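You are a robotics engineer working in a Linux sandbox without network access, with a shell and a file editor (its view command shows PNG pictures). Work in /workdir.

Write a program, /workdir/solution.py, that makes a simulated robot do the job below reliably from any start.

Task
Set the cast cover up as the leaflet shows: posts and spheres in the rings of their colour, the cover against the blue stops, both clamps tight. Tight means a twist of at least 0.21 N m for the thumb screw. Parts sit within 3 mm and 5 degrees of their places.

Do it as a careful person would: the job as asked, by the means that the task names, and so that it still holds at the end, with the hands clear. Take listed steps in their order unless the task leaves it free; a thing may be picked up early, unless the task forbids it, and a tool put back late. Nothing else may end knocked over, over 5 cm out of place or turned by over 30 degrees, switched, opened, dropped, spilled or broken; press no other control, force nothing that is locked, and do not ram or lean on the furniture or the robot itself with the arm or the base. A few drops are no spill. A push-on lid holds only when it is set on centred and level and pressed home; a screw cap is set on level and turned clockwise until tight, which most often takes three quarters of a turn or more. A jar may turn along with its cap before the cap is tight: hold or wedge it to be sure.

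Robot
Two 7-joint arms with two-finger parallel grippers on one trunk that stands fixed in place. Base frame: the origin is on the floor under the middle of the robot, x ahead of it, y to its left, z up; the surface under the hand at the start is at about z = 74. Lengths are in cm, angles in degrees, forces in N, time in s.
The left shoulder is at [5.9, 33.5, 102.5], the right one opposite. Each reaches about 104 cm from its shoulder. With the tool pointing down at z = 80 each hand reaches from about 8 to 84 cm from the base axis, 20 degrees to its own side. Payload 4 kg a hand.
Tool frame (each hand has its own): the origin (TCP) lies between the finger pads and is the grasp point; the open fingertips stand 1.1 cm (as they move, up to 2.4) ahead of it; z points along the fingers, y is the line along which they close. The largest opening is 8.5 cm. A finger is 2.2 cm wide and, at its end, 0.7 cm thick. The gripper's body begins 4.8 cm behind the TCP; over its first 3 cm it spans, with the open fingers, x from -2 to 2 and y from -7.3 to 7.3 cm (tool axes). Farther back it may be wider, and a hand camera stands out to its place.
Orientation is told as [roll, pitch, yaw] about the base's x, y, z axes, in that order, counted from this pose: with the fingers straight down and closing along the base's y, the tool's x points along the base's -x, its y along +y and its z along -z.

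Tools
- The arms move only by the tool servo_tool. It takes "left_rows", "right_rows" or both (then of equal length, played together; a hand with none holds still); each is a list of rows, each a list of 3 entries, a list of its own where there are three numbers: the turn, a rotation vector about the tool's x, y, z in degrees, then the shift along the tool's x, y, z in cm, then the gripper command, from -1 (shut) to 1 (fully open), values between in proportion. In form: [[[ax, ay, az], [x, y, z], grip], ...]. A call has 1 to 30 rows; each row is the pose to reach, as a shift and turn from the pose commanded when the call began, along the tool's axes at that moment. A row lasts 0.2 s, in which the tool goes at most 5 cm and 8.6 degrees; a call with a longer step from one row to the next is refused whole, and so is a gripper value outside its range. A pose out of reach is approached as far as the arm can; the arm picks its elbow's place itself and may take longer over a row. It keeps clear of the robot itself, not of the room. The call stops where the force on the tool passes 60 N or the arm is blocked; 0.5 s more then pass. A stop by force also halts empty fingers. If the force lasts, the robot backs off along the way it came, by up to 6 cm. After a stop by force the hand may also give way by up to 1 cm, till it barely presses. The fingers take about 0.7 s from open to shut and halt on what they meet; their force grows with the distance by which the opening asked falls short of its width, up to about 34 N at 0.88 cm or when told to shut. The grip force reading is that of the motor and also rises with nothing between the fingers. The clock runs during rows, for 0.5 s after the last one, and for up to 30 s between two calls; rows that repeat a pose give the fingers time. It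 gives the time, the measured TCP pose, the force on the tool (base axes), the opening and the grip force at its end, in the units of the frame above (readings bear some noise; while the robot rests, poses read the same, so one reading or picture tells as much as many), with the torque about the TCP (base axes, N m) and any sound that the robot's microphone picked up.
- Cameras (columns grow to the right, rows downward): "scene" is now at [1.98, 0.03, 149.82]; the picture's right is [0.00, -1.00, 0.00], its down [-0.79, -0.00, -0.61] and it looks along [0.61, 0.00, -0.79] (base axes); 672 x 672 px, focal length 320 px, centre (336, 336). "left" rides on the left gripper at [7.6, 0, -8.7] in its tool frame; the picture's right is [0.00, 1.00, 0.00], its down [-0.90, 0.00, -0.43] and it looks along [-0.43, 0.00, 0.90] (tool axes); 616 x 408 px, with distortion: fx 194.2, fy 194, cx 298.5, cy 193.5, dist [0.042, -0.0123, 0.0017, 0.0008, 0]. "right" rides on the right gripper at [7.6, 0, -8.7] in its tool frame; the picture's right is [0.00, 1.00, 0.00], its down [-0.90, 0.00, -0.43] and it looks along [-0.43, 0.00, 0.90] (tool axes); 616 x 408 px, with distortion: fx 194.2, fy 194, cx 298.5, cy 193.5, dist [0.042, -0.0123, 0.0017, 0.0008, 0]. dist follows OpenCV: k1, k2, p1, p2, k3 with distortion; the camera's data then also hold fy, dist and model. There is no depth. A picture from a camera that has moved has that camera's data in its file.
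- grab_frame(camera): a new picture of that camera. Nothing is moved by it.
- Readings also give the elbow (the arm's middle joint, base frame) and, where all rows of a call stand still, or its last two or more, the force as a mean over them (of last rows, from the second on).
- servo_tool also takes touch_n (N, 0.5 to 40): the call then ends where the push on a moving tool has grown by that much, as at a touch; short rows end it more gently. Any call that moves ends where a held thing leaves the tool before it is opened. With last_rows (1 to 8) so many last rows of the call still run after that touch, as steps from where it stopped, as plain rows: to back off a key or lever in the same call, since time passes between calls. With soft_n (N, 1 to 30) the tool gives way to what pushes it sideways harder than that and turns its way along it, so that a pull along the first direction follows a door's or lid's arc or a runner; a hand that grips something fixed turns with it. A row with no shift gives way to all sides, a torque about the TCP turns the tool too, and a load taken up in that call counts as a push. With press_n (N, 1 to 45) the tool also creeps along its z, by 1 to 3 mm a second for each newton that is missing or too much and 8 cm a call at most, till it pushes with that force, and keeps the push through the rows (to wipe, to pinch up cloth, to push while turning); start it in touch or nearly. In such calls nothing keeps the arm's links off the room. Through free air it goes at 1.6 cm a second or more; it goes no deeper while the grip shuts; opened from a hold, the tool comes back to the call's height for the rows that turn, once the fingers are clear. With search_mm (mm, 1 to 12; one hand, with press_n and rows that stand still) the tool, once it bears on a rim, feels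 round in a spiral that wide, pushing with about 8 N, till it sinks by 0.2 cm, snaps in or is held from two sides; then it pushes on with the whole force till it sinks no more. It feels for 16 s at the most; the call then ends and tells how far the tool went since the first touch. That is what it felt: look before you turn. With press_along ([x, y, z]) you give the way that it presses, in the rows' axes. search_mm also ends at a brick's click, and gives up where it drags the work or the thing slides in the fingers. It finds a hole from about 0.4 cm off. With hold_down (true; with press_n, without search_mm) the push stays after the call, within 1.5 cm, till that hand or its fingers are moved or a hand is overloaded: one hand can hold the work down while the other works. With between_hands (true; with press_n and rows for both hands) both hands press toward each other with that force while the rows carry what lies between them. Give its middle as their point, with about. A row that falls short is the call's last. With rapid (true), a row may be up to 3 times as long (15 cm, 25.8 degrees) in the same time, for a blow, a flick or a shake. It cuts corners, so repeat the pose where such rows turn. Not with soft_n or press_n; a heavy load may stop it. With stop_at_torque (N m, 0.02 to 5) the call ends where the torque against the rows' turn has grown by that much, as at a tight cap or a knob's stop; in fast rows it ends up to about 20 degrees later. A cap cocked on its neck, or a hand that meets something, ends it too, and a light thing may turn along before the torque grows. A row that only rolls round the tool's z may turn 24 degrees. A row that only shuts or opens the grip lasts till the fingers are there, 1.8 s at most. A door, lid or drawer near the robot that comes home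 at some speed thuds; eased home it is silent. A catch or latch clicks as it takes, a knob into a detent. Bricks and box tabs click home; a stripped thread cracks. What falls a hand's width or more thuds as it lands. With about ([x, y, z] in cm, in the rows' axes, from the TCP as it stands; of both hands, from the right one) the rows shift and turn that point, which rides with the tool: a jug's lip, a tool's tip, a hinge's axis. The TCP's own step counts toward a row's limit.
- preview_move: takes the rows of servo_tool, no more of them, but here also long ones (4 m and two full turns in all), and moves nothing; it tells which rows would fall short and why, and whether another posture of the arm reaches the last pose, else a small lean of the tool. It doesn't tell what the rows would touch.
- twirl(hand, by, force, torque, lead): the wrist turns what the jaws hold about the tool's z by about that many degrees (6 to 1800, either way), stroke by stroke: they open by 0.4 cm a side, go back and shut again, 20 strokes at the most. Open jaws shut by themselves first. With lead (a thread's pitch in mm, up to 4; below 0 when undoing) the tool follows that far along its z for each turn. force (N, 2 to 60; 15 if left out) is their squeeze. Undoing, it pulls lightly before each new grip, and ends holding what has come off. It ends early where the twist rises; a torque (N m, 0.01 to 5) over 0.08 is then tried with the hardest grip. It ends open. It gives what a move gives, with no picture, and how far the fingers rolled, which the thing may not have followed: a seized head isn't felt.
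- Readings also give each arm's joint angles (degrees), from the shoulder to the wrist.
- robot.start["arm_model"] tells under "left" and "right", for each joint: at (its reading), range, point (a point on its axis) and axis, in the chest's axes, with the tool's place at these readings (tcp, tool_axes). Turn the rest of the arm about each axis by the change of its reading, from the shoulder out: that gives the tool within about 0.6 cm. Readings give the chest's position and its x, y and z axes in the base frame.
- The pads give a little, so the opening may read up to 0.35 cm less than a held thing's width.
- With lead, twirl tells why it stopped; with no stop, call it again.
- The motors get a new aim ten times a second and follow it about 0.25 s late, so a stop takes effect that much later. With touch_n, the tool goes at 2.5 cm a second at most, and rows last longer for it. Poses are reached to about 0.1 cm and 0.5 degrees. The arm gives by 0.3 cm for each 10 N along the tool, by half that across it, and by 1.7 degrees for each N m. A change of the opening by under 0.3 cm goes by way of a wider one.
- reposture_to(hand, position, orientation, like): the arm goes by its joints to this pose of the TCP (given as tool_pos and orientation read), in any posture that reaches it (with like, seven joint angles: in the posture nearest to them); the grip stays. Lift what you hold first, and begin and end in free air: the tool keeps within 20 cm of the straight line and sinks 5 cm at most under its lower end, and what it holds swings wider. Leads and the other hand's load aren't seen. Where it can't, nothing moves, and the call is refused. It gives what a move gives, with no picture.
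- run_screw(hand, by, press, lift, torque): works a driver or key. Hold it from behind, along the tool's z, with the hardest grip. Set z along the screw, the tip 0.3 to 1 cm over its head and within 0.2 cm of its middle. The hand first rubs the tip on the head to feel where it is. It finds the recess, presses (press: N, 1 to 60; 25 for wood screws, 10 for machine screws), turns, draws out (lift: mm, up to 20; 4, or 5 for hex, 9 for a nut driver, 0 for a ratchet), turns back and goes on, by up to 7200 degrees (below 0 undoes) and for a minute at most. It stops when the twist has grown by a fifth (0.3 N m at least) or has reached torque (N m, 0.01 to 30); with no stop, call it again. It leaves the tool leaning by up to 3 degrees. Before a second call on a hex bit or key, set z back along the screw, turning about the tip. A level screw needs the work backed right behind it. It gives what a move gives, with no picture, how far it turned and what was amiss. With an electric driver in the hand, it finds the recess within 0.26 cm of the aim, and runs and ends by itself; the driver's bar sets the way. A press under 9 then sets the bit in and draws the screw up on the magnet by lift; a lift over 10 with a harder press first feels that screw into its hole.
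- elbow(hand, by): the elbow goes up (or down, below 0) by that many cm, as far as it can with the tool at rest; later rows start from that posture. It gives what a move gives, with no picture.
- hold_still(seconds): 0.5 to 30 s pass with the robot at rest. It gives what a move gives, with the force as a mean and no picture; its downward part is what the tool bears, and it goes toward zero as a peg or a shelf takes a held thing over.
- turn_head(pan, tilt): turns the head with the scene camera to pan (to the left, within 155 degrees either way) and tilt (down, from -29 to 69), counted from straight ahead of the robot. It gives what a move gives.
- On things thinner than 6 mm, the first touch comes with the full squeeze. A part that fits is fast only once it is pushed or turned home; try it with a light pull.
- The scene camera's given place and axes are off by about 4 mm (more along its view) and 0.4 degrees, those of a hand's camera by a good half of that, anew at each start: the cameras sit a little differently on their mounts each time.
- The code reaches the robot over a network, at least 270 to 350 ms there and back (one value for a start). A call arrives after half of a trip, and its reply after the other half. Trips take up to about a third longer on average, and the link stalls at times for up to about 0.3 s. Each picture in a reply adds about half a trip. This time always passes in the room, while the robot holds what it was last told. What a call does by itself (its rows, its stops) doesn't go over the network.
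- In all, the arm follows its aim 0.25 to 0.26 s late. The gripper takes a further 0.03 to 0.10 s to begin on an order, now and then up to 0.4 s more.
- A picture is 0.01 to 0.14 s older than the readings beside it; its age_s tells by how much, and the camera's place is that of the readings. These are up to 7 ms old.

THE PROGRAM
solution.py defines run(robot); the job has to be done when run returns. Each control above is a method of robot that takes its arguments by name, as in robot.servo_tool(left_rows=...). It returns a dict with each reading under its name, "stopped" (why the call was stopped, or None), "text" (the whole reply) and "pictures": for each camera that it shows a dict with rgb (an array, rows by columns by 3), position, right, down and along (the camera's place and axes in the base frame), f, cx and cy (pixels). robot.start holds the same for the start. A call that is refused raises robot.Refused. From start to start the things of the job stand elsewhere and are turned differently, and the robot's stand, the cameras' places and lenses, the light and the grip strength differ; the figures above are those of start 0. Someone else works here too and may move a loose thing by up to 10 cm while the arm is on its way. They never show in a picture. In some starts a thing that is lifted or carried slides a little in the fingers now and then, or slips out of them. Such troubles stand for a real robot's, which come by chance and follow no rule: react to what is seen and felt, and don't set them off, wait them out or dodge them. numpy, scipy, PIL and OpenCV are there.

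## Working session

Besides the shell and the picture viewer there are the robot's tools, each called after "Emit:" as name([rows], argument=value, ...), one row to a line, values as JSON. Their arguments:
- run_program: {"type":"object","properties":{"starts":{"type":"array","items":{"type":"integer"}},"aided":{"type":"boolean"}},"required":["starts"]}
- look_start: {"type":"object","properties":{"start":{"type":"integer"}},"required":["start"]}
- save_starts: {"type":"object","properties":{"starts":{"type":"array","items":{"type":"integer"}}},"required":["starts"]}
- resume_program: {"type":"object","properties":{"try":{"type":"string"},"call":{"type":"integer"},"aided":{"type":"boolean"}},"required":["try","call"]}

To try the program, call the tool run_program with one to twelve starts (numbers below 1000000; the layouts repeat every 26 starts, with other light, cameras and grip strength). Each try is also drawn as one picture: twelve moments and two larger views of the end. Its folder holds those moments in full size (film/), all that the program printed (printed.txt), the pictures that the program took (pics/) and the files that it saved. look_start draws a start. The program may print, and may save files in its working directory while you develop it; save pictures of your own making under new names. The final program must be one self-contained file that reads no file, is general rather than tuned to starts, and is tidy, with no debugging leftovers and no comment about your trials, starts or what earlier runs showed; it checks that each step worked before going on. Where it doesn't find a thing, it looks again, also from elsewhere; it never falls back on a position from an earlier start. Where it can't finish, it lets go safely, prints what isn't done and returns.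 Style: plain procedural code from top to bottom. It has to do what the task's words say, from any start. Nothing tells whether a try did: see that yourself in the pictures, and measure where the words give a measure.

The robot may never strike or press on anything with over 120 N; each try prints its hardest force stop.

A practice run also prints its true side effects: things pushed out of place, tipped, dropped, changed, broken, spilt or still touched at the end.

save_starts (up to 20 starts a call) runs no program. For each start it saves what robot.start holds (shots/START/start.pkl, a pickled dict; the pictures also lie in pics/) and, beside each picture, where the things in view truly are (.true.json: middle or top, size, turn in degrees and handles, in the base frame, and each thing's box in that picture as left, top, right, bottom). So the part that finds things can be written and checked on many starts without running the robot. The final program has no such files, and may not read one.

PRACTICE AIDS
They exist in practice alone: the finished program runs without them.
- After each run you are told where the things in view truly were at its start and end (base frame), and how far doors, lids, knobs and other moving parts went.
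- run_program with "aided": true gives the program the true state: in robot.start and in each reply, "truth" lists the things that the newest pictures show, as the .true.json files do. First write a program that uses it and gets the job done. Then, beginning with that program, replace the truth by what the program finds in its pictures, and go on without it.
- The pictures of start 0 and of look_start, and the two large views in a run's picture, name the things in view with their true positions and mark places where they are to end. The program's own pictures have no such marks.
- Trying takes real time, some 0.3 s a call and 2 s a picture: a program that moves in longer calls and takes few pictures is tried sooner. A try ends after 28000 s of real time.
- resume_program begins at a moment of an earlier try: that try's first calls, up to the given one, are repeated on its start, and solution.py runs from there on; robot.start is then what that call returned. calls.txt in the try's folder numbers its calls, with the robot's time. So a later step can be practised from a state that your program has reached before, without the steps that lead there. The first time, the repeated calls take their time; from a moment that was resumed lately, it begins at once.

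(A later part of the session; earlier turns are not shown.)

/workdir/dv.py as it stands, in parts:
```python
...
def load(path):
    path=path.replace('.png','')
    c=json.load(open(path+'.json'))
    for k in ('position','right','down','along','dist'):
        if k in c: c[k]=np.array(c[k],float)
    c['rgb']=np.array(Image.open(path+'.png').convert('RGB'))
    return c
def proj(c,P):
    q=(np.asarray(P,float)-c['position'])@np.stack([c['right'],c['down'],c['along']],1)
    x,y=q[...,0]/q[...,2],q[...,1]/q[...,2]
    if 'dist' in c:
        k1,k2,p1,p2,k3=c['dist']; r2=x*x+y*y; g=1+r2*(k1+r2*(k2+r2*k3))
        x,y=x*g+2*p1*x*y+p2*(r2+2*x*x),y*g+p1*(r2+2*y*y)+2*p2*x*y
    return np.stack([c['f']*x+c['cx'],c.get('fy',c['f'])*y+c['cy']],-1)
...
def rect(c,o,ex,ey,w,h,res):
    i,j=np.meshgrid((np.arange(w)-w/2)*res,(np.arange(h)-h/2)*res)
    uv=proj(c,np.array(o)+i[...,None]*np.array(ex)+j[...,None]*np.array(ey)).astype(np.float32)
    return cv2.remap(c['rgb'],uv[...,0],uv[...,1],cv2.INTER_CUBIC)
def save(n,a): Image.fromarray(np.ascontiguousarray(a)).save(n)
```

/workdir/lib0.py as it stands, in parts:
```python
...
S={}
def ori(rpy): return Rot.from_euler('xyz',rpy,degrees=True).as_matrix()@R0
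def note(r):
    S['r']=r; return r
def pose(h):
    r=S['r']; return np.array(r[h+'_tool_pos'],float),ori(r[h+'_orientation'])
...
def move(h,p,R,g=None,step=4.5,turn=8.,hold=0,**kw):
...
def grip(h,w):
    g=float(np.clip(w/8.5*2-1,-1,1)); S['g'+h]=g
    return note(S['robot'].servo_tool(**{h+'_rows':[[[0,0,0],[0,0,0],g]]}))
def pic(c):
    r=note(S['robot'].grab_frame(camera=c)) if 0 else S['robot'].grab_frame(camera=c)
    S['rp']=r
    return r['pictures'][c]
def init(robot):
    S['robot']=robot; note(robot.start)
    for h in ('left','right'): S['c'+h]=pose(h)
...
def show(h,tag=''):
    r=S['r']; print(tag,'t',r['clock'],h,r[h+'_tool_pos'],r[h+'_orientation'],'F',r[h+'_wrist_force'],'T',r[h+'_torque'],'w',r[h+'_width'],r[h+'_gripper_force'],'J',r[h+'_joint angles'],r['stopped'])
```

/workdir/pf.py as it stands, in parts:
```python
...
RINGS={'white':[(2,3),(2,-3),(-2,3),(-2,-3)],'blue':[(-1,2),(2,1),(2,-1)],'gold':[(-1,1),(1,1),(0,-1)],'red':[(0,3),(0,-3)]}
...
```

View /workdir/v/a.png

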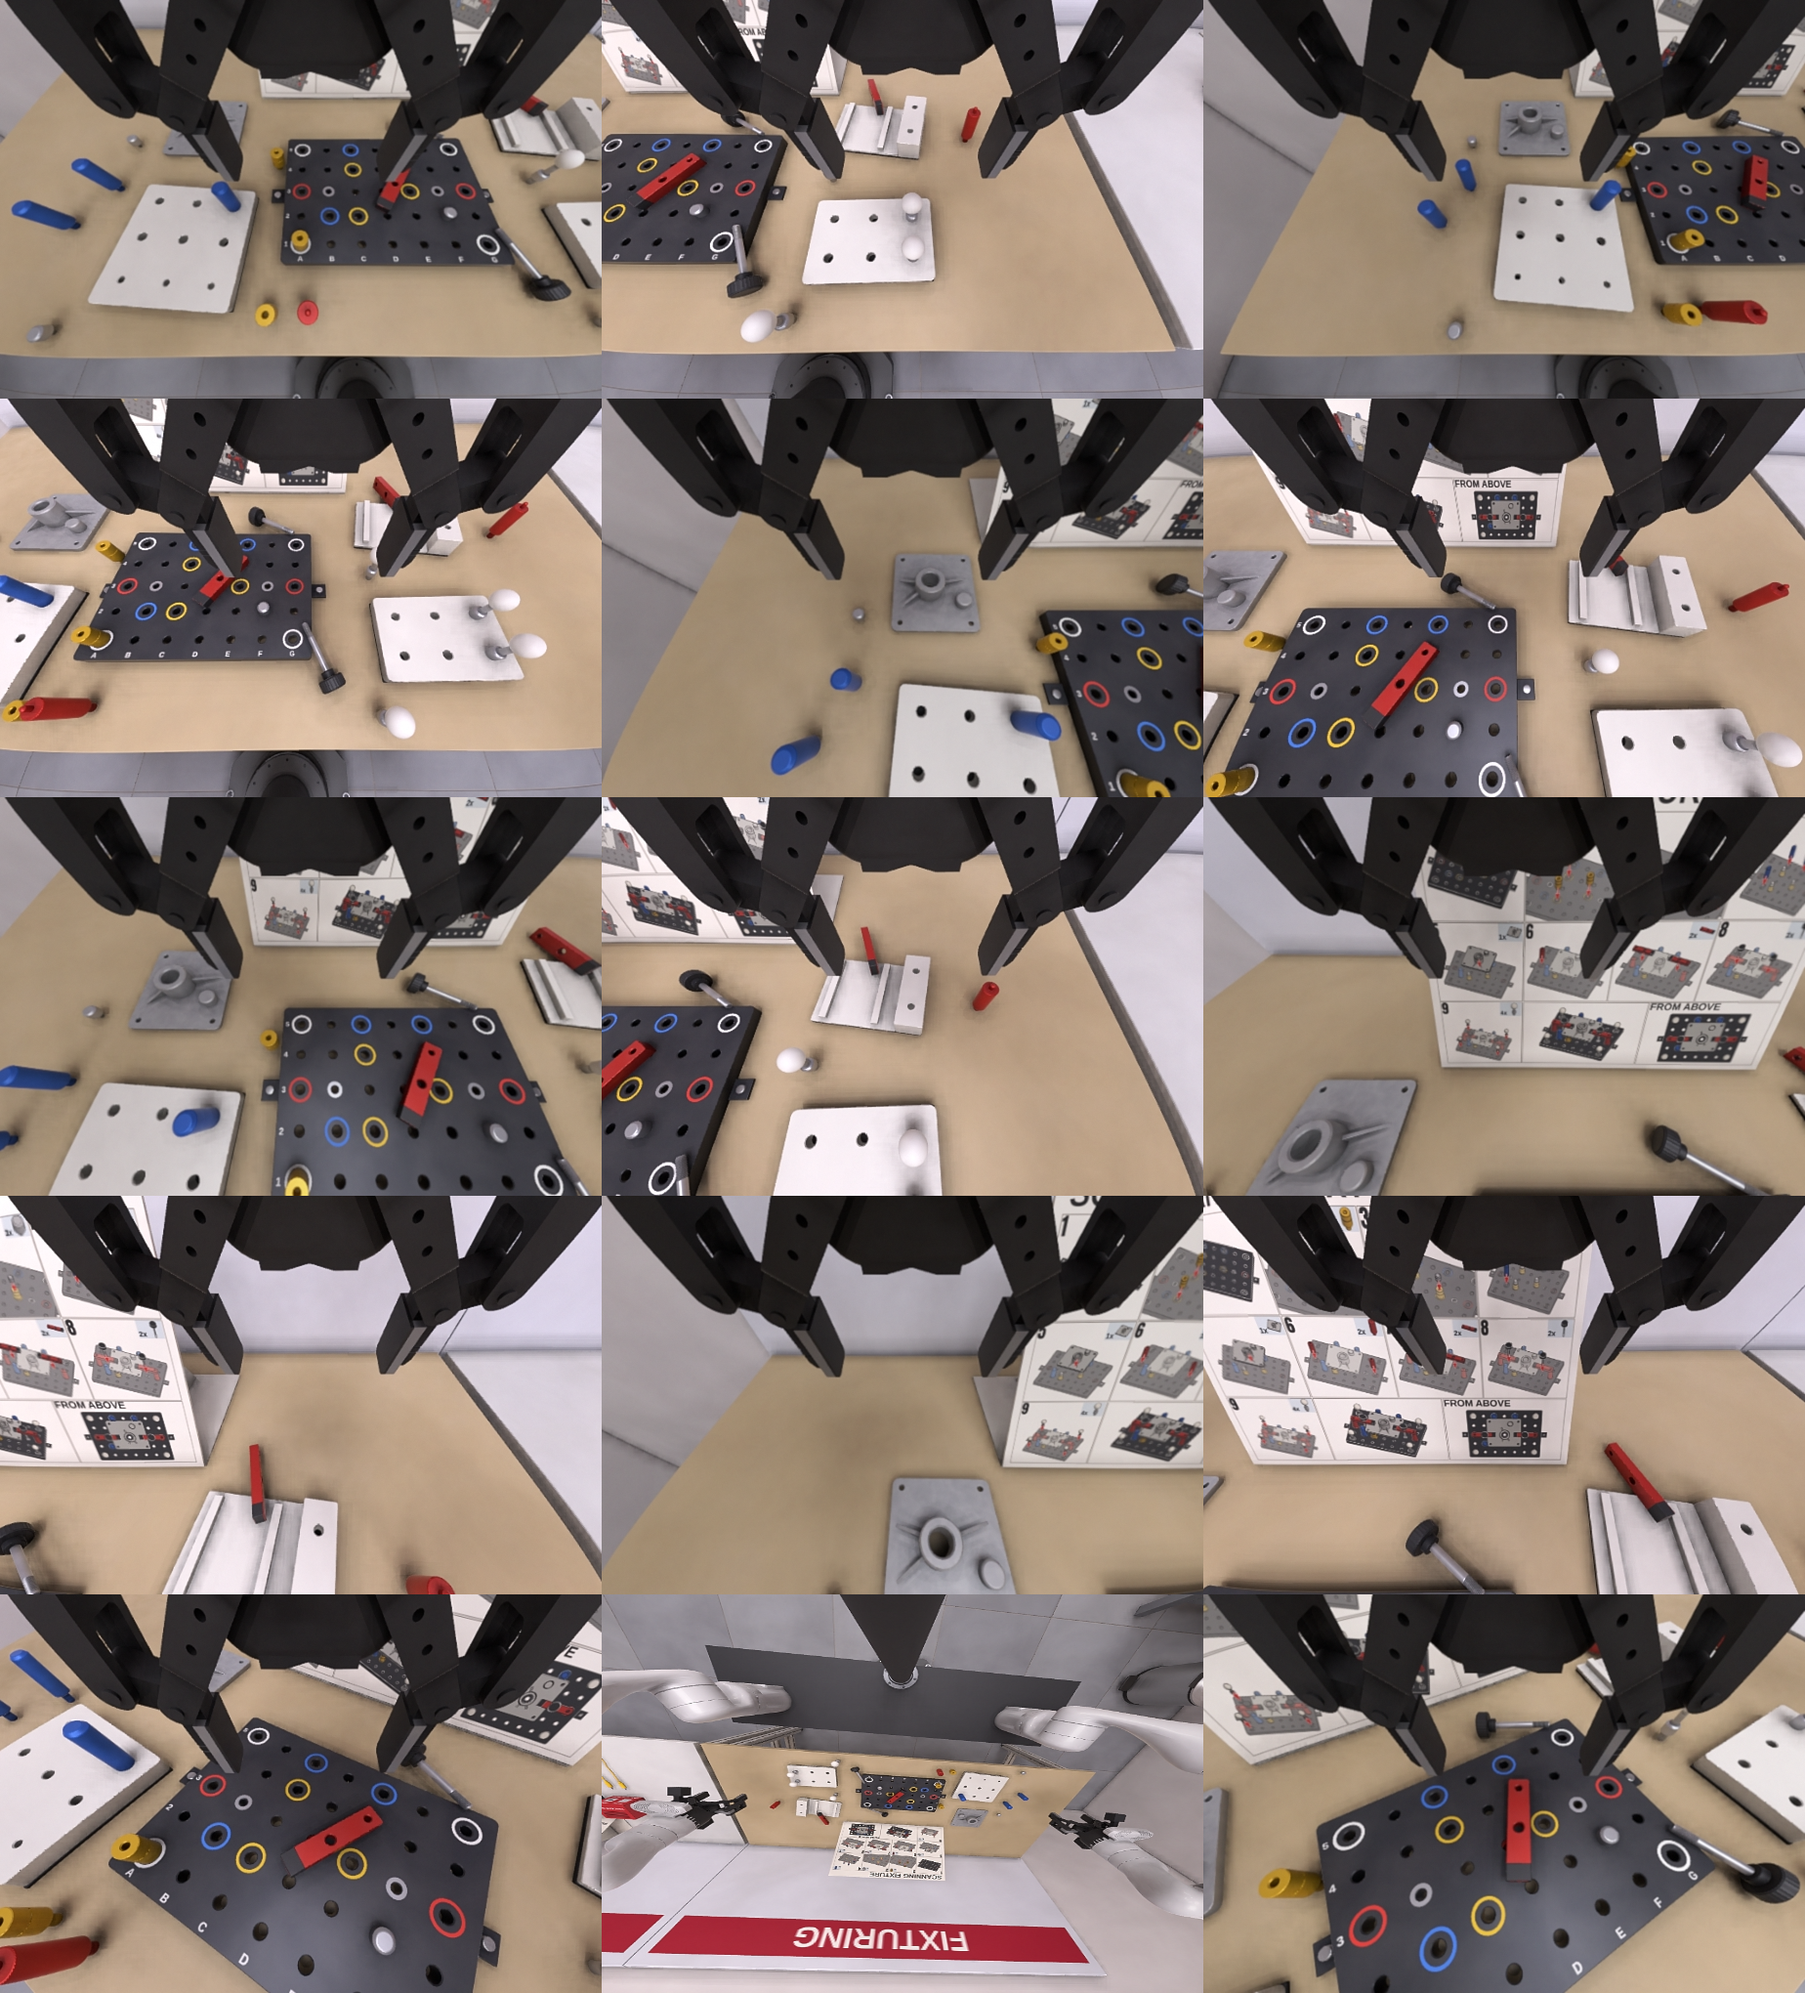

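```bash
cd /workdir; cat > cal.py <<'E'
from dv import *
from pf import RINGS
from scipy.optimize import least_squares
from scipy.spatial.transform import Rotation as Rot
PL=pickle.load(open('PL.pkl','rb'))
def corrected(c,d):
    A=np.stack([c['right'],c['down'],c['along']],1); U,_,V=np.linalg.svd(A); A=U@V
    o=dict(c); o['position']=c['position']+A@d[:3]; A=A@Rot.from_rotvec(d[3:],degrees=True).as_matrix()
    o['right'],o['down'],o['along']=A.T; return o
def ringpos(pl,i,j):
    a=np.radians(pl[3]);c,s=np.cos(a),np.sin(a); p=pl[4]
    return np.array([pl[0]+p*(c*i-s*j),pl[1]+p*(s*i+c*j),pl[2]])
def measure(c,pl):
    obs=[]
    for k,l in RINGS.items():
        for i,j in l:
            P=ringpos(pl,i,j); q=P-c['position']
            if q@c['along']<0.5*np.linalg.norm(q) or -q[2]<0.6*np.linalg.norm(q): continue
            uv=proj(c,P)
            if not(15<uv[0]<600 and 15<uv[1]<390): continue
            im=rect(c,P,[1,0,0],[0,1,0],90,90,0.05).astype(np.float32); r,g,b=im.transpose(2,0,1)
            a={'white':im.min(2),'blue':b-r,'gold':g-b,'red':r-g}[k]
            rr=np.hypot(*np.mgrid[-32:33,-32:33])*0.05
            T=np.exp(-((rr-1.17)/0.2)**2).astype(np.float32)
            m=cv2.matchTemplate(a,T,cv2.TM_CCOEFF_NORMED); y,x=np.unravel_index(m.argmax(),m.shape)
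            if m[y,x]<0.85 or min(x,y)==0 or max(x,y)==m.shape[0]-1: continue
            sp=lambda a,b,c:0.5*(a-c)/(a-2*b+c)
            dx=(x+sp(*m[y,x-1:x+2])+32-45)*0.05; dy=(y+sp(*m[y-1:y+2,x])+32-45)*0.05
            obs.append((i,j,proj(c,P+[dx,dy,0]),m[y,x]))
    return obs
def calib(O,pl,verbose=True):
    x=np.r_[pl,np.zeros(12)]
    for it in range(2):
        D=lambda x,c:x[5:11] if c['hand']=='left' else x[11:17]
        obs=[(c,measure(corrected(c,D(x,c)),x[:5])) for c in O if c['hand']!='scene']
        obs=[(c,o) for c,o in obs if o]
        def f(x):
            r=[(proj(corrected(c,D(x,c)),np.array([ringpos(x,i,j) for i,j,_,_ in o]))-[u for _,_,u,_ in o]).ravel()/0.25 for c,o in obs]
            return np.r_[np.concatenate(r),x[5:]/np.tile([.25]*3+[.3]*3,2)]
        s=least_squares(f,x,loss='soft_l1'); x=s.x
    r=f(x)[:-12]*0.25
    if verbose:
        print(x.round(3),'rms',r.std().round(3),len(r)//2)
        print('  sd',np.sqrt(np.diag(np.linalg.inv(s.jac.T@s.jac))).round(3))
        k=0;out=[]
        for c,o in obs:
            e=r[k:k+2*len(o)].reshape(-1,2);k+=2*len(o); out.append(f"{c['hand'][0]}{len(o)}:{e.mean(0).round(2)}")
        print('  ',*out)
    return x
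if __name__=='__main__':
    np.set_printoptions(suppress=True,linewidth=200)
    for s in range(9):
        O=pickle.load(open(f'runs/006_start{s}/survey.pkl','rb'))
        calib(O,np.array([PL[s][0],PL[s][1],75.6,0,3.9]))
E
time python3 cal.py
```

```text
[51.99  -4.031 75.238 -0.019  3.999  0.162 -0.096 -0.227 -0.088  0.046 -0.123  0.06  -0.355 -0.016 -0.041 -0.219  0.031] rms 0.093 59
  sd [0.023 0.027 0.217 0.026 0.002 0.031 0.098 0.197 0.052 0.042 0.03  0.032 0.099 0.196 0.059 0.039 0.031]
   l8:[0.08 0.06] r1:[-0.19  0.02] l3:[0.07 0.1 ] r6:[-0.03  0.08] l4:[ 0.   -0.02] r9:[0.06 0.06] l9:[-0.    0.03] r3:[ 0.04 -0.01] r8:[-0.03 -0.09] l8:[-0.06 -0.08]
[47.059  5.932 75.463 -0.007  3.999  0.143 -0.181 -0.145 -0.115 -0.247  0.085 -0.112 -0.172  0.055 -0.157  0.099  0.088] rms 0.12 74
  sd [0.022 0.026 0.205 0.027 0.002 0.029 0.093 0.185 0.049 0.035 0.026 0.032 0.093 0.185 0.061 0.044 0.034]
   l10:[-0.02  0.04] r1:[-0.17  0.16] l5:[0.07 0.1 ] r8:[0.11 0.01] l7:[-0.   -0.04] r10:[0.01 0.14] l11:[0.11 0.03] r2:[ 0.3  -0.18] r10:[-0.07 -0.11] l10:[-0.09 -0.05]
[46.987  5.865 75.768 -0.     3.999 -0.028  0.225  0.033 -0.345  0.016 -0.085 -0.053 -0.002 -0.013 -0.061 -0.005  0.184] rms 0.11 75
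  sd [0.02  0.024 0.183 0.025 0.002 0.027 0.085 0.165 0.057 0.034 0.028 0.028 0.084 0.165 0.055 0.036 0.029]
   l10:[0.04 0.11] r2:[0.06 0.12] l4:[ 0.14 -0.19] r8:[ 0.06 -0.07] l6:[-0.14  0.17] r10:[-0.01  0.06] l10:[ 0.08 -0.05] r4:[-0.03  0.11] r10:[-0.03 -0.06] l11:[-0.05 -0.05]
[52.061 -8.953 75.443  0.008  4.001 -0.036  0.094 -0.128  0.1    0.175  0.156  0.047 -0.225  0.112  0.117 -0.065  0.183] rms 0.117 84
  sd [0.02  0.024 0.21  0.023 0.002 0.027 0.094 0.189 0.047 0.034 0.025 0.028 0.095 0.189 0.052 0.035 0.027]
   l11:[0.03 0.07] r2:[-0.03 -0.03] l5:[0.11 0.13] r9:[ 0.04 -0.15] l7:[-0.04 -0.01] r12:[0.15 0.06] l12:[ 0.04 -0.17] r4:[-0.15  0.02] r11:[-0.1   0.04] l11:[-0.06  0.06]
[51.994 -8.958 75.525 -0.005  3.999 -0.109  0.004 -0.065 -0.082  0.103 -0.128  0.201  0.146  0.07  -0.198  0.001  0.231] rms 0.117 77
  sd [0.022 0.026 0.188 0.028 0.002 0.031 0.085 0.17  0.053 0.036 0.029 0.029 0.086 0.17  0.052 0.039 0.03 ]
   l10:[0.11 0.09] r1:[ 0.03 -0.02] l4:[0.08 0.27] r9:[0.09 0.02] l7:[ 0.1  -0.12] r11:[ 0.11 -0.06] l11:[-0.08 -0.11] r3:[-0.1  0.1] r11:[-0.1   0.02] l10:[-0.08  0.05]
[42.039 10.951 75.743 -0.056  4.001  0.088  0.217  0.194  0.069  0.108 -0.124 -0.121 -0.135 -0.181 -0.333  0.2    0.17 ] rms 0.097 79
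  sd [0.019 0.025 0.245 0.023 0.002 0.027 0.11  0.221 0.055 0.033 0.026 0.027 0.108 0.221 0.05  0.033 0.028]
   l9:[-0.01  0.01] r2:[ 0.01 -0.06] l4:[0.01 0.08] r9:[-0.05  0.02] l7:[-0.03 -0.08] r12:[-0.02  0.14] l10:[0.03 0.14] r4:[ 0.04 -0.12] r11:[ 0.04 -0.07] l11:[-0.01 -0.07]
[57.059  6.026 75.717  0.003  4.     0.169  0.078 -0.219 -0.051  0.002  0.008 -0.018  0.161  0.452 -0.256 -0.139  0.143] rms 0.093 81
  sd [0.02  0.023 0.295 0.024 0.002 0.027 0.13  0.266 0.048 0.034 0.026 0.027 0.131 0.266 0.057 0.035 0.028]
   l10:[0.05 0.05] r2:[0.17 0.04] l5:[0.1  0.13] r10:[ 0.09 -0.03] l7:[ 0.03 -0.13] r10:[0.01 0.07] l12:[ 0.03 -0.01] r3:[0.02 0.02] r11:[-0.08 -0.05] l11:[-0.1   0.01]
[47.055 -9.044 75.294 -0.033  4.     0.01   0.065  0.026  0.162 -0.165 -0.095  0.174 -0.068 -0.027 -0.009 -0.018  0.032] rms 0.078 64
  sd [0.022 0.026 0.18  0.027 0.002 0.03  0.083 0.163 0.056 0.04  0.03  0.03  0.083 0.163 0.06  0.037 0.03 ]
   l8:[0.07 0.06] r1:[-0.17 -0.05] l4:[ 0.05 -0.02] r7:[0.05 0.14] l4:[-0.02 -0.03] r10:[ 0.02 -0.02] l8:[-0.03  0.02] r3:[-0.06  0.  ] r10:[-0.   -0.04] l9:[-0.03 -0.03]
[62.045  5.921 75.438 -0.013  3.999  0.188 -0.228  0.215 -0.047  0.13   0.154 -0.179 -0.074 -0.61  -0.055  0.147  0.016] rms 0.148 79
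  sd [0.024 0.026 0.312 0.025 0.002 0.03  0.139 0.282 0.051 0.036 0.027 0.034 0.137 0.283 0.054 0.048 0.031]
   l10:[0.12 0.13] r2:[-0.11  0.15] l5:[-0.02  0.08] r9:[ 0.17 -0.01] l7:[ 0.09 -0.04] r11:[0.13 0.12] l11:[ 0.04 -0.11] r4:[-0.01 -0.11] r10:[-0.2  -0.08] l10:[-0.17  0.01]
real	0m7.499s
user	0m7.390s
sys	0m0.180s
```

```bash
cd /workdir; cat >> lib0.py <<'E'
OUT=[]
def shot(h,tag=''):
    p=pic(h); p['hand']=h; p['tag']=tag; p['r']={k:v for k,v in S['r'].items() if k not in('pictures','truth')}; p['truth']=S['rp'].get('truth'); OUT.append(p); return p
def goto(h,p,R,**kw):
    r=move(h,p,R,hold=1,**kw); p=np.array(p,float)
    for i in range(2):
        e=p-pose(h)[0]
        if np.linalg.norm(e)<0.08 or r['stopped']: break
        r=move(h,S['c'+h][0]+e,R,hold=1)
    return r
def extra(r): 
    return [l for l in r['text'].split('\n') if not l.startswith(('left_','right_','chest','head','clock','left joints','right joints'))]
def truth(name,near):
    t=[t for t in (S['rp'].get('truth') or []) if t['name']==name]
    t=min(t,key=lambda t:np.linalg.norm(np.array(t['centre'][:2])-near[:2]),default=None)
    print('   TRUTH',t and (t['name'],t['centre'],t['tilt'],t['yaw']))
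E
cat > e3.py <<'E'
def insert(h,hole,zt,off,yaw=0):
    R=ori([0,0,yaw])
    goto(h,[hole[0]+off[0],hole[1]+off[1],zt+0.4],R); show(h,'above'); shot(h,'above')
    r=move(h,S['c'+h][0]-[0,0,2.2],R,step=0.3,touch_n=3); show(h,'touch'); print(extra(r))
    g=S['g'+h]
    r=note(S['robot'].servo_tool(**{h+'_rows':[[[0,0,0],[0,0,0],g]]*3},press_n=12,search_mm=5)); show(h,'search'); print(extra(r)); S['c'+h]=pose(h)
    shot(h,'in')
def run(robot):
    init(robot)
    # the right hand looks at the left one from the side
    Ro=ori([0,0,90])@Rot.from_euler('y',-64.5,degrees=True).as_matrix()
    print(Ro.round(2))
    move('left',[45,25,98],ori([0,0,0]))
    r=move('right',[45,-8,104],Ro); show('right'); print(extra(r))
    shot('right','open y')
    grip('left',2.0); shot('right','2.0 y'); show('left')
    move('left',[45,25,98],ori([0,0,90])); shot('right','2.0 x');show('left')
    shot('left','2.0')
    grip('left',5.0); shot('right','5 x');show('left');shot('left','5.0')
    grip('left',8.5); shot('right','8.5 x');show('left')
    move('right',[45,3,100],Ro)
    for name,xy,top,hole,off in [('standoff',[30.5,15.7],77.8,[43,10],[0,0]),('rest button',[38.1,24.7],76.1,[43,10],[0,0]),('stop post',[62.3,21.2],80.3,[55,10],[0.3,0])]:
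        R=ori([0,0,0])
        move('right',[45,-20,100],Ro)
        move('left',[*xy,92],R,g=-0.05)
        z=top-(0.9 if name=='rest button' else 1.5)+2.35
        goto('left',[*xy,z+4],R);shot('left','pre')
        goto('left',[*xy,z],R);show('left','at')
        grip('left',0);show('left','shut');shot('left','shut')
        move('left',[*xy,92],R);show('left','up')
        move('left',[45,18,101],R);move('right',[45,4,104],Ro);shot('right',name);shot('left',name);truth(name,np.array([45,18]))
        move('right',[45,-20,100],Ro)
        move('left',[*hole,92],R)
        insert('left',hole,z+1.6+(2.5 if name=='rest button' else 0),off);truth(name,np.array(hole))
        grip('left',4);show('left','open')
        move('left',pose('left')[0]+[0,0,8],R);shot('left','done');truth(name,np.array(hole))
    pickle.dump(OUT,open('out.pkl','wb'))
E
cat lib0.py e3.py > solution.py
```

```text
(no output)
```

Emit:
run_program(starts=[1], aided=true)

```text
start 1: the program ran to its end; ended at 161 s after 91 calls; force stops 1, the hardest at 60 N; side effects: none; picture: runs/007_start1/film.png
truly, at the start (base frame, cm): standoff middle [30.5, 15.7, 75.9], turned 8.0 degrees; rest button middle [48.2, 45.7, 75.0], turned 82.0 degrees; standoff middle [30.4, 31.7, 75.9], turned -121.0 degrees; rest button middle [38.1, 24.7, 75.0], turned -1.0 degrees; standoff middle [33.0, 1.6, 75.9], turned -130.0 degrees; rest button middle [55.0, 26.1, 74.8], turned 16.0 degrees; stop post middle [57.2, 35.9, 75.0], turned 64.0 degrees; stop post middle [51.8, 33.1, 75.0], turned -114.0 degrees; stop post middle [62.3, 21.2, 77.1], turned 69.0 degrees; datum sphere middle [33.0, -16.1, 77.3], turned -115.0 degrees; datum sphere middle [48.2, -40.1, 77.3], turned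 -159.0 degrees; datum sphere middle [45.6, -22.5, 78.0], turned -90.0 degrees; datum sphere middle [31.3, -26.5, 77.3], turned -46.0 degrees; cast gearbox cover middle [66.0, 41.4, 75.7], turned -117.0 degrees; heel pillar middle [39.8, -34.8, 77.3], turned 166.0 degrees; clamp strap middle [63.6, -33.0, 74.6], turned 12.0 degrees
truly, at the end (base frame, cm): standoff middle [43.0, 10.0, 76.2], turned 12.0 degrees; rest button middle [48.2, 45.7, 75.0], turned 82.0 degrees; standoff middle [30.4, 31.7, 75.9], turned -121.0 degrees; rest button middle [36.9, 25.6, 74.8], turned 1.0 degrees; standoff middle [33.0, 1.6, 75.9], turned -130.0 degrees; rest button middle [55.0, 26.1, 74.8], turned 16.0 degrees; stop post middle [57.2, 35.9, 75.0], turned 64.0 degrees; stop post middle [51.8, 33.1, 75.0], turned -114.0 degrees; stop post middle [55.0, 10.0, 77.4], turned 69.0 degrees; datum sphere middle [33.0, -16.1, 77.3], turned -115.0 degrees; datum sphere middle [48.2, -40.1, 77.3], turned -159.0 degrees; datum sphere middle [45.6, -22.5, 78.0], turned -90.0 degrees; datum sphere middle [31.3, -26.5, 77.3], turned -46.0 degrees; cast gearbox cover middle [66.0, 41.4, 75.7], turned -117.0 degrees; heel pillar middle [39.8, -34.8, 77.3], turned 166.0 degrees; clamp strap middle [63.6, -33.0, 74.6], turned 12.0 degrees
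.23, 9.35, 80.47] [-0.1, -0.1, -0.2] F [-1.3, -0.4, 9.2] T [0.01, 0.04, 0.02] w 0.01 28.0 J [12.3, 40.6, -30.1, 105.4, 29.3, 41.7, 121.5] None
['the left tool went since the first touch: [0.15, -0.59, 0.0]', 'stops so far: 1, the hardest at 60 N']
   TRUTH ('rest button', [36.9, 25.6, 74.8], 90, 1.0)
open t 122.8 left [43.21, 9.36, 80.46] [-0.1, -0.1, -0.2] F [0.5, -0.7, 0.6] T [-0.01, -0.02, 0.01] w 4.01 0.1 J [12.3, 40.6, -30.1, 105.4, 29.3, 41.7, 121.5] None
   TRUTH ('rest button', [36.9, 25.6, 74.8], 90, 1.0)
at t 133.9 left [62.31, 21.19, 81.08] [0.0, 0.1, 0.4] F [-0.4, 0.3, 0.9] T [-0.01, 0.02, -0.02] w 4.01 0.1 J [-4.2, 53.6, -31.8, 74.9, 29.4, 59.6, 147.7] None
shut t 135.4 left [62.3, 21.19, 81.07] [0.0, 0.1, 0.4] F [0.2, -0.5, 0.7] T [-0.02, 0.02, 0.05] w 2.0 40.9 J [-4.2, 53.7, -31.8, 74.9, 29.4, 59.6, 147.8] None
up t 137.6 left [62.23, 21.36, 91.6] [0.0, 0.1, 0.3] F [-0.4, 0.4, -0.1] T [-0.01, 0.05, 0.02] w 2.0 41.7 J [-4.5, 46.3, -33.5, 68.2, 24.6, 72.4, 151.7] None
   TRUTH ('stop post', [45.0, 18.2, 96.9], 0, 69.0)
above t 149.5 left [55.36, 10.0, 83.16] [0.0, 0.1, 0.3] F [0.6, 0.5, 0.3] T [-0.05, -0.01, 0.01] w 2.0 40.6 J [7.1, 48.7, -32.6, 81.6, 28.4, 58.1, 133.6] None
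touch t 151.6 left [55.28, 9.99, 82.66] [0.0, 0.1, 0.4] F [-0.6, -0.6, 0.4] T [0.0, -0.01, -0.01] w 2.0 40.5 J [7.2, 49.0, -32.5, 82.0, 28.7, 57.3, 133.3] stopped in row 3 (left hand): the force on the tool changed by as much as was asked; the commanded pose now lies on the row's line, as far along as the tool got
['stops so far: 1, the hardest at 60 N', "stopped in row 3 (left hand): the force on the tool changed by as much as was asked; the commanded pose now lies on the row's line, as far along as the tool got"]
search t 157.1 left [55.22, 9.86, 81.39] [0.9, 0.2, 0.1] F [0.2, 0.0, 0.7] T [0.01, 0.0, 0.0] w 2.0 40.7 J [8.3, 50.2, -31.7, 82.1, 29.8, 56.8, 132.4] stopped in row 3 (left hand): it sank and bears again, or is held from two sides; the commanded pose is now the measured one
['the left tool went since the first touch: [-0.09, -0.11, -1.26]', 'stops so far: 1, the hardest at 60 N', 'stopped in row 3 (left hand): it sank and bears again, or is held from two sides; the commanded pose is now the measured one']
   TRUTH ('stop post', [55.1, 9.9, 77.5], 3, 69.0)
open t 158.9 left [55.22, 9.85, 81.39] [0.9, 0.2, 0.1] F [0.8, -0.3, -0.7] T [0.0, 0.0, -0.02] w 4.03 0.0 J [8.3, 50.2, -31.7, 82.0, 29.7, 56.8, 132.4] None
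   TRUTH ('stop post', [55.0, 10.0, 77.4], 0, 69.0)
```

```bash
cd /workdir; d=$(ls -d runs/* | tail -1); cat $d/printed.txt | cut -c1-330; cat > sheet.py <<'E'
import sys
from dv import *
O=pickle.load(open(sys.argv[1],'rb')); idx=eval(sys.argv[2]); cols=int(sys.argv[3]); sc=float(sys.argv[4])
crop=eval(sys.argv[5]) if len(sys.argv)>5 else (0,0,616,408)
ims=[]
for i in idx:
    o=O[i]; a=o['rgb'] if o['hand']!='scene' else cv2.resize(o['rgb'],(616,408))
    a=cv2.resize(a[crop[1]:crop[3],crop[0]:crop[2]],None,fx=sc,fy=sc,interpolation=cv2.INTER_CUBIC); a=np.ascontiguousarray(a[::-1,::-1])
    cv2.putText(a,f"{i} {o['hand']} {o.get('tag','')}",(3,14),0,0.5,(0,255,0),1); ims.append(a)
while len(ims)%cols: ims.append(ims[0]*0)
save('v/a.png',np.vstack([np.hstack(ims[i:i+cols]) for i in range(0,len(ims),cols)]))
E
python3 sheet.py $d/out.pkl "[0,1,2,4,6,9,16,23,10]" 3 1
```

```text
[[-0.   -1.    0.  ]
 [-0.43  0.    0.9 ]
 [-0.9   0.   -0.43]]
 t 5.4 right [45.26, -8.72, 103.97] [5.1, -61.6, 81.3] F [0.2, -0.5, 0.5] T [0.02, 0.01, 0.0] w 8.53 0.0 J [-9.0, 110.9, -169.1, 113.3, 87.3, 108.0, 175.5] None
['right hand out of reach, approached as far as the arm can: row 14 (row 14: joint 7 at its end (1 is at the shoulder); short by 0.8 cm and 6.0 degrees)']
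 t 7.6 left [44.98, 24.97, 98.1] [0.0, 0.0, 0.0] F [-1.0, 1.0, -0.3] T [0.01, 0.02, 0.0] w 2.01 0.0 J [-12.5, 19.0, -31.8, 99.4, 10.9, 64.6, 157.5] None
 t 11.6 left [44.99, 25.03, 98.0] [0.1, -0.1, 89.8] F [-0.8, 0.4, -0.1] T [0.0, -0.01, -0.01] w 2.01 0.1 J [0.5, 16.9, -14.2, 99.8, 4.6, 63.9, 74.1] None
 t 14.2 left [44.9, 25.04, 98.0] [0.1, -0.1, 89.8] F [0.3, 0.1, -0.2] T [-0.01, -0.07, 0.0] w 4.99 0.0 J [0.5, 16.8, -14.2, 100.0, 4.6, 63.9, 74.1] None
 t 16.8 left [44.9, 25.04, 98.0] [0.1, -0.1, 89.8] F [0.5, 1.5, 0.2] T [-0.03, -0.01, -0.01] w 8.51 0.1 J [0.5, 16.8, -14.2, 100.0, 4.6, 63.9, 74.1] None
at t 31.1 left [30.55, 15.63, 78.63] [0.0, -0.1, 0.0] F [0.6, -0.2, -0.3] T [-0.03, 0.02, 0.02] w 4.07 0.1 J [19.7, 30.6, -20.4, 132.4, 29.7, 21.1, 114.6] None
shut t 32.6 left [30.53, 15.63, 78.62] [0.0, 0.0, 0.0] F [0.4, -0.7, -0.1] T [0.02, 0.02, -0.05] w 1.97 41.1 J [19.7, 30.6, -20.4, 132.4, 29.7, 21.1, 114.6] None
up t 34.8 left [30.36, 15.71, 91.98] [0.0, 0.0, 0.1] F [0.7, -0.1, -0.1] T [0.03, -0.01, -0.03] w 1.97 40.6 J [1.8, 12.4, -38.9, 122.2, 10.4, 48.6, 133.0] None
   TRUTH ('standoff', [44.9, 17.9, 98.3], 0, 8.0)
above t 49.6 left [42.95, 9.84, 80.59] [0.0, 0.0, 0.0] F [0.0, 0.6, 0.2] T [0.01, -0.01, 0.01] w 1.97 40.6 J [13.9, 39.2, -26.8, 106.3, 26.0, 40.6, 124.3] None
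touch t 51.8 left [42.96, 9.94, 80.01] [0.1, -0.1, 0.0] F [0.6, 1.2, 0.4] T [0.05, -0.06, 0.05] w 1.97 40.2 J [15.0, 39.5, -25.1, 106.6, 25.5, 39.4, 124.9] stopped in row 4 (left hand): the force on the tool changed by as much as was asked; the commanded pose now lies on the row's line, as far along as the tool got
["stopped in row 4 (left hand): the force on the tool changed by as much as was asked; the commanded pose now lies on the row's line, as far along as the tool got"]
search t 70.3 left [42.89, 10.04, 78.95] [-0.4, -0.3, 1.3] F [0.3, -4.5, 10.9] T [-0.17, 0.12, 0.01] w 1.97 41.0 J [14.5, 40.6, -25.3, 107.7, 27.1, 37.2, 122.4] None
['the left tool went since the first touch: [-0.08, 0.1, 0.01]']
   TRUTH ('standoff', [43.0, 10.0, 76.2], 3, 11.0)
open t 72.7 left [42.88, 10.03, 78.95] [-0.4, -0.3, 1.3] F [-0.1, 0.2, -0.5] T [-0.01, 0.0, 0.0] w 4.08 0.0 J [14.6, 40.6, -25.3, 107.8, 27.1, 37.2, 122.3] None
   TRUTH ('standoff', [43.0, 10.0, 76.2], 0, 11.0)
at t 82.3 left [38.02, 24.99, 78.22] [0.5, 0.5, 0.4] F [0.5, -1.1, 0.0] T [-0.01, -0.02, 0.01] w 4.08 0.0 J [-2.6, 33.8, -22.6, 126.6, 30.7, 25.5, 134.8] stopped in row 2 (left hand): the force on the tool passed its limit at 60 N (the readings are from after the stop); the commanded pose is now the measured one
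shut t 84.0 left [38.15, 24.94, 78.54] [0.5, 0.3, 0.3] F [0.2, -0.4, 7.6] T [0.0, 0.01, 0.04] w 0.01 31.1 J [-2.9, 33.4, -23.0, 126.5, 30.4, 25.9, 135.1] None
up t 85.9 left [38.04, 24.87, 81.02] [0.5, 0.2, 0.3] F [0.7, -0.3, -0.2] T [0.01, 0.06, -0.01] w 0.01 27.7 J [-6.2, 30.1, -27.6, 125.6, 28.1, 30.6, 136.8] stopped in row 3 (left hand): the held thing left the tool; the commanded pose is now the measured one
   TRUTH ('rest button', [36.9, 25.6, 74.8], 90, 1.0)
above t 99.2 left [43.05, 9.98, 82.06] [0.0, 0.1, -0.1] F [0.5, 0.1, 0.7] T [-0.03, 0.0, 0.04] w 0.01 27.7 J [11.3, 38.5, -30.6, 105.5, 27.4, 43.6, 123.4] None
touch t 102.3 left [43.09, 9.91, 80.48] [0.0, 0.1, -0.1] F [0.5, 0.9, 0.4] T [-0.02, 0.02, 0.0] w 0.01 30.3 J [12.0, 40.2, -29.5, 106.0, 28.7, 41.5, 122.3] stopped in row 8 (left hand): the force on the tool changed by as much as was asked; the commanded pose now lies on the row's line, as far along as the tool got
['stops so far: 1, the hardest at 60 N', "stopped in row 8 (left hand): the force on the tool changed by as much as was asked; the commanded pose now lies on the row's line, as far along as the tool got"]
search t 119.9 left [43.23, 9.35, 80.47] [-0.1, -0.1, -0.2] F [-1.3, -0.4, 9.2] T [0.01, 0.04, 0.02] w 0.01 28.0 J [12.3, 40.6, -30.1, 105.4, 29.3, 41.7, 121.5] None
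['the left tool went since the first touch: [0.15, -0.59, 0.0]', 'stops so far: 1, the hardest at 60 N']
   TRUTH ('rest button', [36.9, 25.6, 74.8], 90, 1.0)
open t 122.8 left [43.21, 9.36, 80.46] [-0.1, -0.1, -0.2] F [0.5, -0.7, 0.6] T [-0.01, -0.02, 0.01] w 4.01 0.1 J [12.3, 40.6, -30.1, 105.4, 29.3, 41.7, 121.5] None
   TRUTH ('rest button', [36.9, 25.6, 74.8], 90, 1.0)
at t 133.9 left [62.31, 21.19, 81.08] [0.0, 0.1, 0.4] F [-0.4, 0.3, 0.9] T [-0.01, 0.02, -0.02] w 4.01 0.1 J [-4.2, 53.6, -31.8, 74.9, 29.4, 59.6, 147.7] None
shut t 135.4 left [62.3, 21.19, 81.07] [0.0, 0.1, 0.4] F [0.2, -0.5, 0.7] T [-0.02, 0.02, 0.05] w 2.0 40.9 J [-4.2, 53.7, -31.8, 74.9, 29.4, 59.6, 147.8] None
up t 137.6 left [62.23, 21.36, 91.6] [0.0, 0.1, 0.3] F [-0.4, 0.4, -0.1] T [-0.01, 0.05, 0.02] w 2.0 41.7 J [-4.5, 46.3, -33.5, 68.2, 24.6, 72.4, 151.7] None
   TRUTH ('stop post', [45.0, 18.2, 96.9], 0, 69.0)
above t 149.5 left [55.36, 10.0, 83.16] [0.0, 0.1, 0.3] F [0.6, 0.5, 0.3] T [-0.05, -0.01, 0.01] w 2.0 40.6 J [7.1, 48.7, -32.6, 81.6, 28.4, 58.1, 133.6] None
touch t 151.6 left [55.28, 9.99, 82.66] [0.0, 0.1, 0.4] F [-0.6, -0.6, 0.4] T [0.0, -0.01, -0.01] w 2.0 40.5 J [7.2, 49.0, -32.5, 82.0, 28.7, 57.3, 133.3] stopped in row 3 (left hand): the force on the tool changed by as much as was asked; the commanded pose now lies on the row's line, as far along as the tool got
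['stops so far: 1, the hardest at 60 N', "stopped in row 3 (left hand): the force on the tool changed by as much as was asked; the commanded pose now lies on the row's line, as far along as the tool got"]
search t 157.1 left [55.22, 9.86, 81.39] [0.9, 0.2, 0.1] F [0.2, 0.0, 0.7] T [0.01, 0.0, 0.0] w 2.0 40.7 J [8.3, 50.2, -31.7, 82.1, 29.8, 56.8, 132.4] stopped in row 3 (left hand): it sank and bears again, or is held from two sides; the commanded pose is now the measured one
['the left tool went since the first touch: [-0.09, -0.11, -1.26]', 'stops so far: 1, the hardest at 60 N', 'stopped in row 3 (left hand): it sank and bears again, or is held from two sides; the commanded pose is now the measured one']
   TRUTH ('stop post', [55.1, 9.9, 77.5], 3, 69.0)
open t 158.9 left [55.22, 9.85, 81.39] [0.9, 0.2, 0.1] F [0.8, -0.3, -0.7] T [0.0, 0.0, -0.02] w 4.03 0.0 J [8.3, 50.2, -31.7, 82.0, 29.7, 56.8, 132.4] None
   TRUTH ('stop post', [55.0, 10.0, 77.4], 0, 69.0)
```

View /workdir/v/a.png

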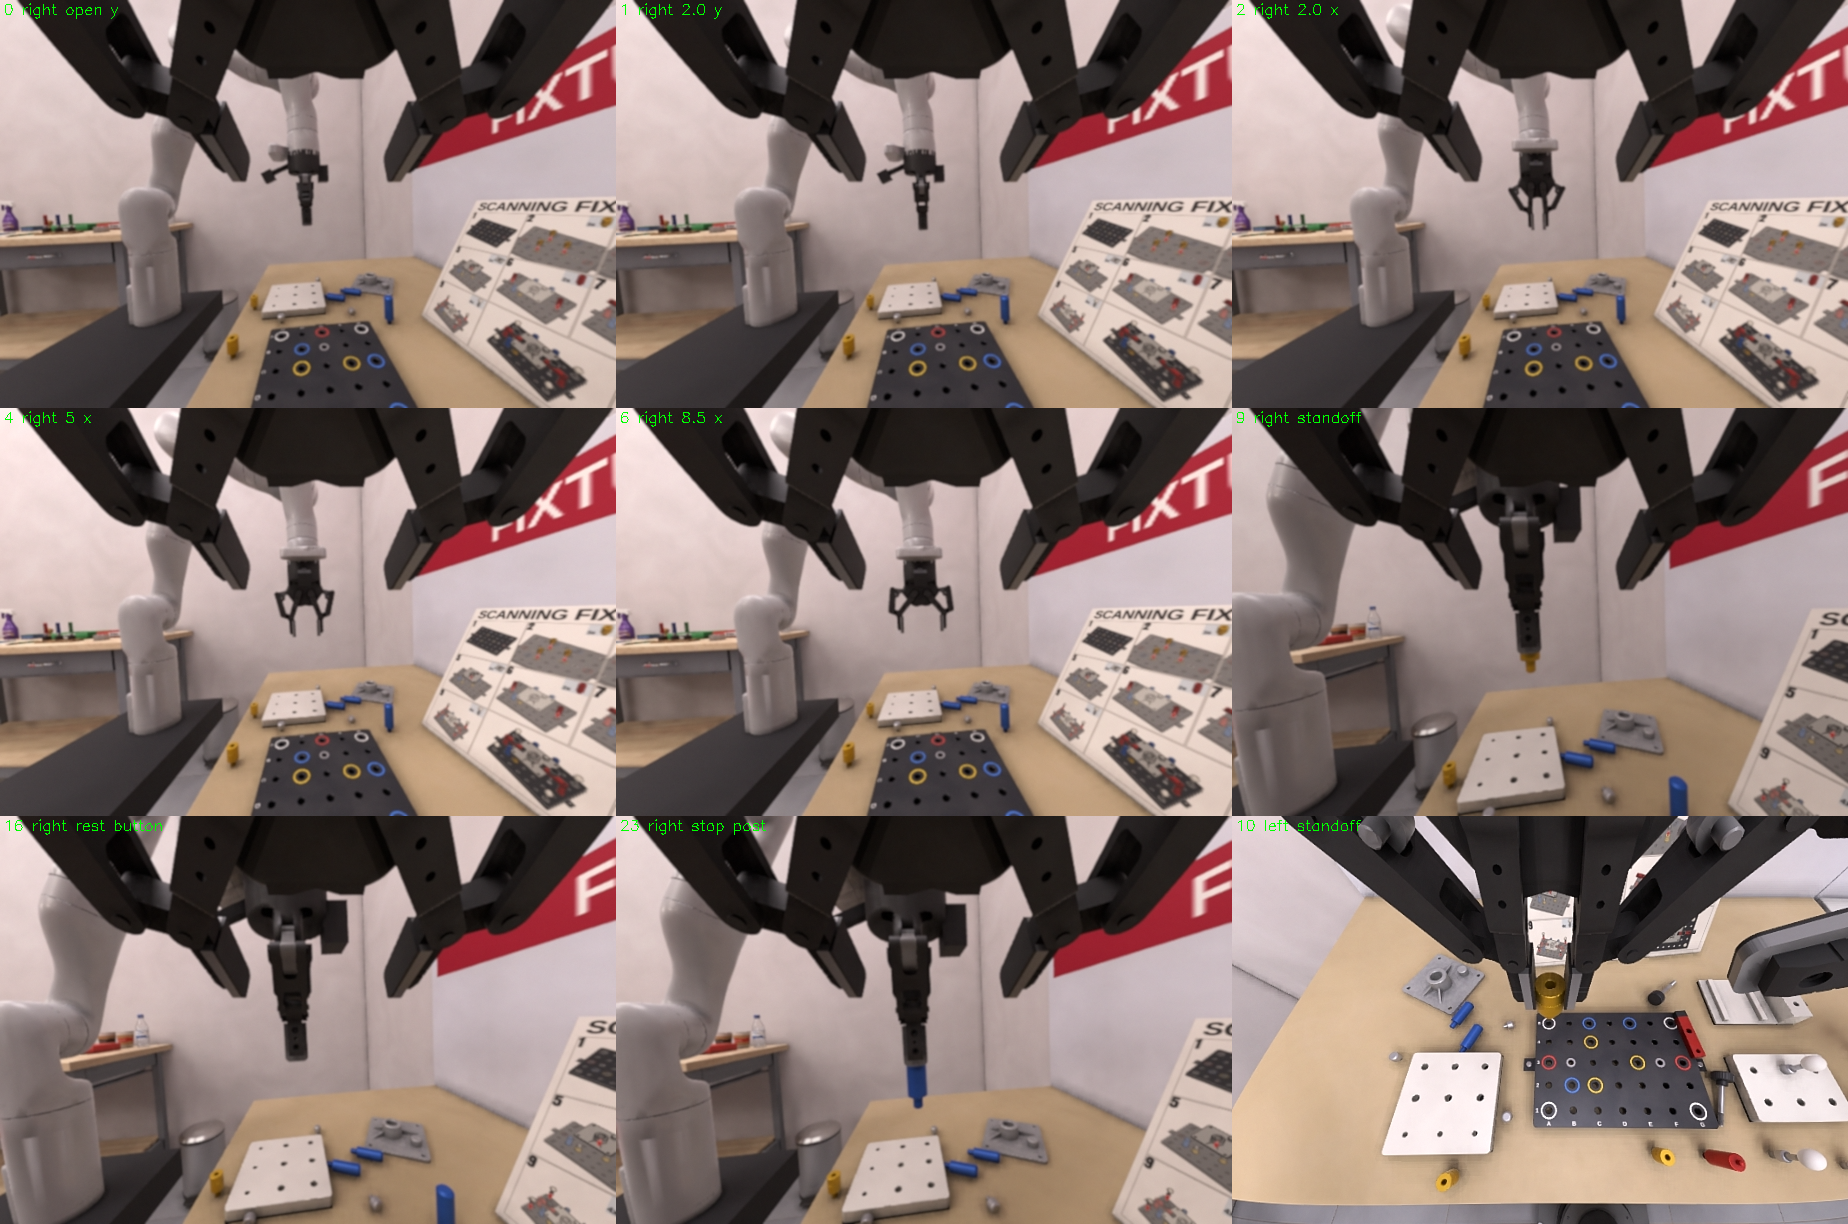

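```bash
cd /workdir; cat > e4.py <<'E'
def run(robot):
    init(robot)
    Ro=ori([0,0,90])@Rot.from_euler('y',-64.5,degrees=True).as_matrix()
    R=ori([0,0,0])
    move('left',[45,30,104],R)
    move('right',[45,-10,100],ori([0,0,-90]))
    Ro=ori([0,0,-90])@Rot.from_euler('y',90,degrees=True).as_matrix()
    print(Ro.round(2))
    r=move('right',[45,-5,92],Ro); show('right'); print(extra(r))
    for w in (8.5,4,2):
        grip('left',w)
        for yaw in (0,90):
            move('left',[45,12,96],ori([0,0,yaw]),hold=2); shot('right',f'{w} {yaw}')
            if w==2: move('left',[45,12,88],ori([0,0,yaw]),hold=2); shot('right',f'{w} {yaw}')
    move('right',[45,-35,102],Ro)
    grip('left',8.5)
    # close views of lying parts
    for xy,yaw in [((57.2,35.9),0),((55,26.1),90),((66,41.4),0),((66,41.4),90),((30.5,15.7),0),((38.1,24.7),0)]:
        Rl=ori([0,0,yaw]); z=84 if xy[0]>40 else 82
        move('left',[*xy,95],Rl)
        move('left',np.array([*xy,z])-Rl[:,0]*(4 if xy[0]>40 else 0),Rl,hold=2); shot('left',str(xy))
    move('left',[35,40,104],R)
    move('right',[45,-25,102],ori([0,0,-90]));move('right',[45,-25,102],R)
    for xy,yaw,d in [((39.8,-34.8),0,-2),((33,-16.1),0,-2),((62,-5),0,4),((40,-11),0,4),((53,-8),0,4),((62,-27),0,4)]:
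        Rl=ori([0,0,yaw])
        move('right',[*xy,92],Rl)
        move('right',np.array([*xy,84 if d<0 or xy[1]<-20 else 81])-Rl[:,0]*d,Rl,hold=2); shot('right',str(xy))
    pickle.dump(OUT,open('out.pkl','wb'))
E
cat lib0.py e4.py > solution.py
```

```text
(no output)
```

Emit:
run_program(starts=[1], aided=true)

```text
start 1: the program ran to its end; ended at 117 s after 63 calls; force stops 0; side effects: none; picture: runs/008_start1/film.png
truly, at the start (base frame, cm): standoff middle [30.5, 15.7, 75.9], turned 8.0 degrees; rest button middle [48.2, 45.7, 75.0], turned 82.0 degrees; standoff middle [30.4, 31.7, 75.9], turned -121.0 degrees; rest button middle [38.1, 24.7, 75.0], turned -1.0 degrees; standoff middle [33.0, 1.6, 75.9], turned -130.0 degrees; rest button middle [55.0, 26.1, 74.8], turned 16.0 degrees; stop post middle [57.2, 35.9, 75.0], turned 64.0 degrees; stop post middle [51.8, 33.1, 75.0], turned -114.0 degrees; stop post middle [62.3, 21.2, 77.1], turned 69.0 degrees; datum sphere middle [33.0, -16.1, 77.3], turned -115.0 degrees; datum sphere middle [48.2, -40.1, 77.3], turned -159.0 degrees; datum sphere middle [45.6, -22.5, 78.0], turned -90.0 degrees; datum sphere middle [31.3, -26.5, 77.3], turned -46.0 degrees; cast gearbox cover middle [66.0, 41.4, 75.7], turned -117.0 degrees; heel pillar middle [39.8, -34.8, 77.3], turned 166.0 degrees; clamp strap middle [63.6, -33.0, 74.6], turned 12.0 degrees
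truly, at the end (base frame, cm): standoff middle [30.5, 15.7, 75.9], turned 8.0 degrees; rest button middle [48.2, 45.7, 75.0], turned 82.0 degrees; standoff middle [30.4, 31.7, 75.9], turned -121.0 degrees; rest button middle [38.1, 24.7, 75.0], turned -1.0 degrees; standoff middle [33.0, 1.6, 75.9], turned -130.0 degrees; rest button middle [55.0, 26.1, 74.8], turned 16.0 degrees; stop post middle [57.2, 35.9, 75.0], turned 64.0 degrees; stop post middle [51.8, 33.1, 75.0], turned -114.0 degrees; stop post middle [62.3, 21.2, 77.1], turned 69.0 degrees; datum sphere middle [33.0, -16.1, 77.3], turned -115.0 degrees; datum sphere middle [48.2, -40.1, 77.3], turned -159.0 degrees; datum sphere middle [45.6, -22.5, 78.0], turned -90.0 degrees; datum sphere middle [31.3, -26.5, 77.3], turned -46.0 degrees; cast gearbox cover middle [66.0, 41.4, 75.7], turned -117.0 degrees; heel pillar middle [39.8, -34.8, 77.3], turned 166.0 degrees; clamp strap middle [63.6, -33.0, 74.6], turned 12.0 degrees
[[-0.  1. -0.]
 [ 0.  0.  1.]
 [ 1.  0. -0.]]
 t 7.8 right [45.05, -5.04, 92.04] [174.4, 89.9, 84.3] F [0.6, 0.1, 0.2] T [0.0, 0.02, 0.01] w 8.53 0.1 J [-48.4, 100.1, -76.6, 113.5, -4.1, 24.0, 110.4] None
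[]
```

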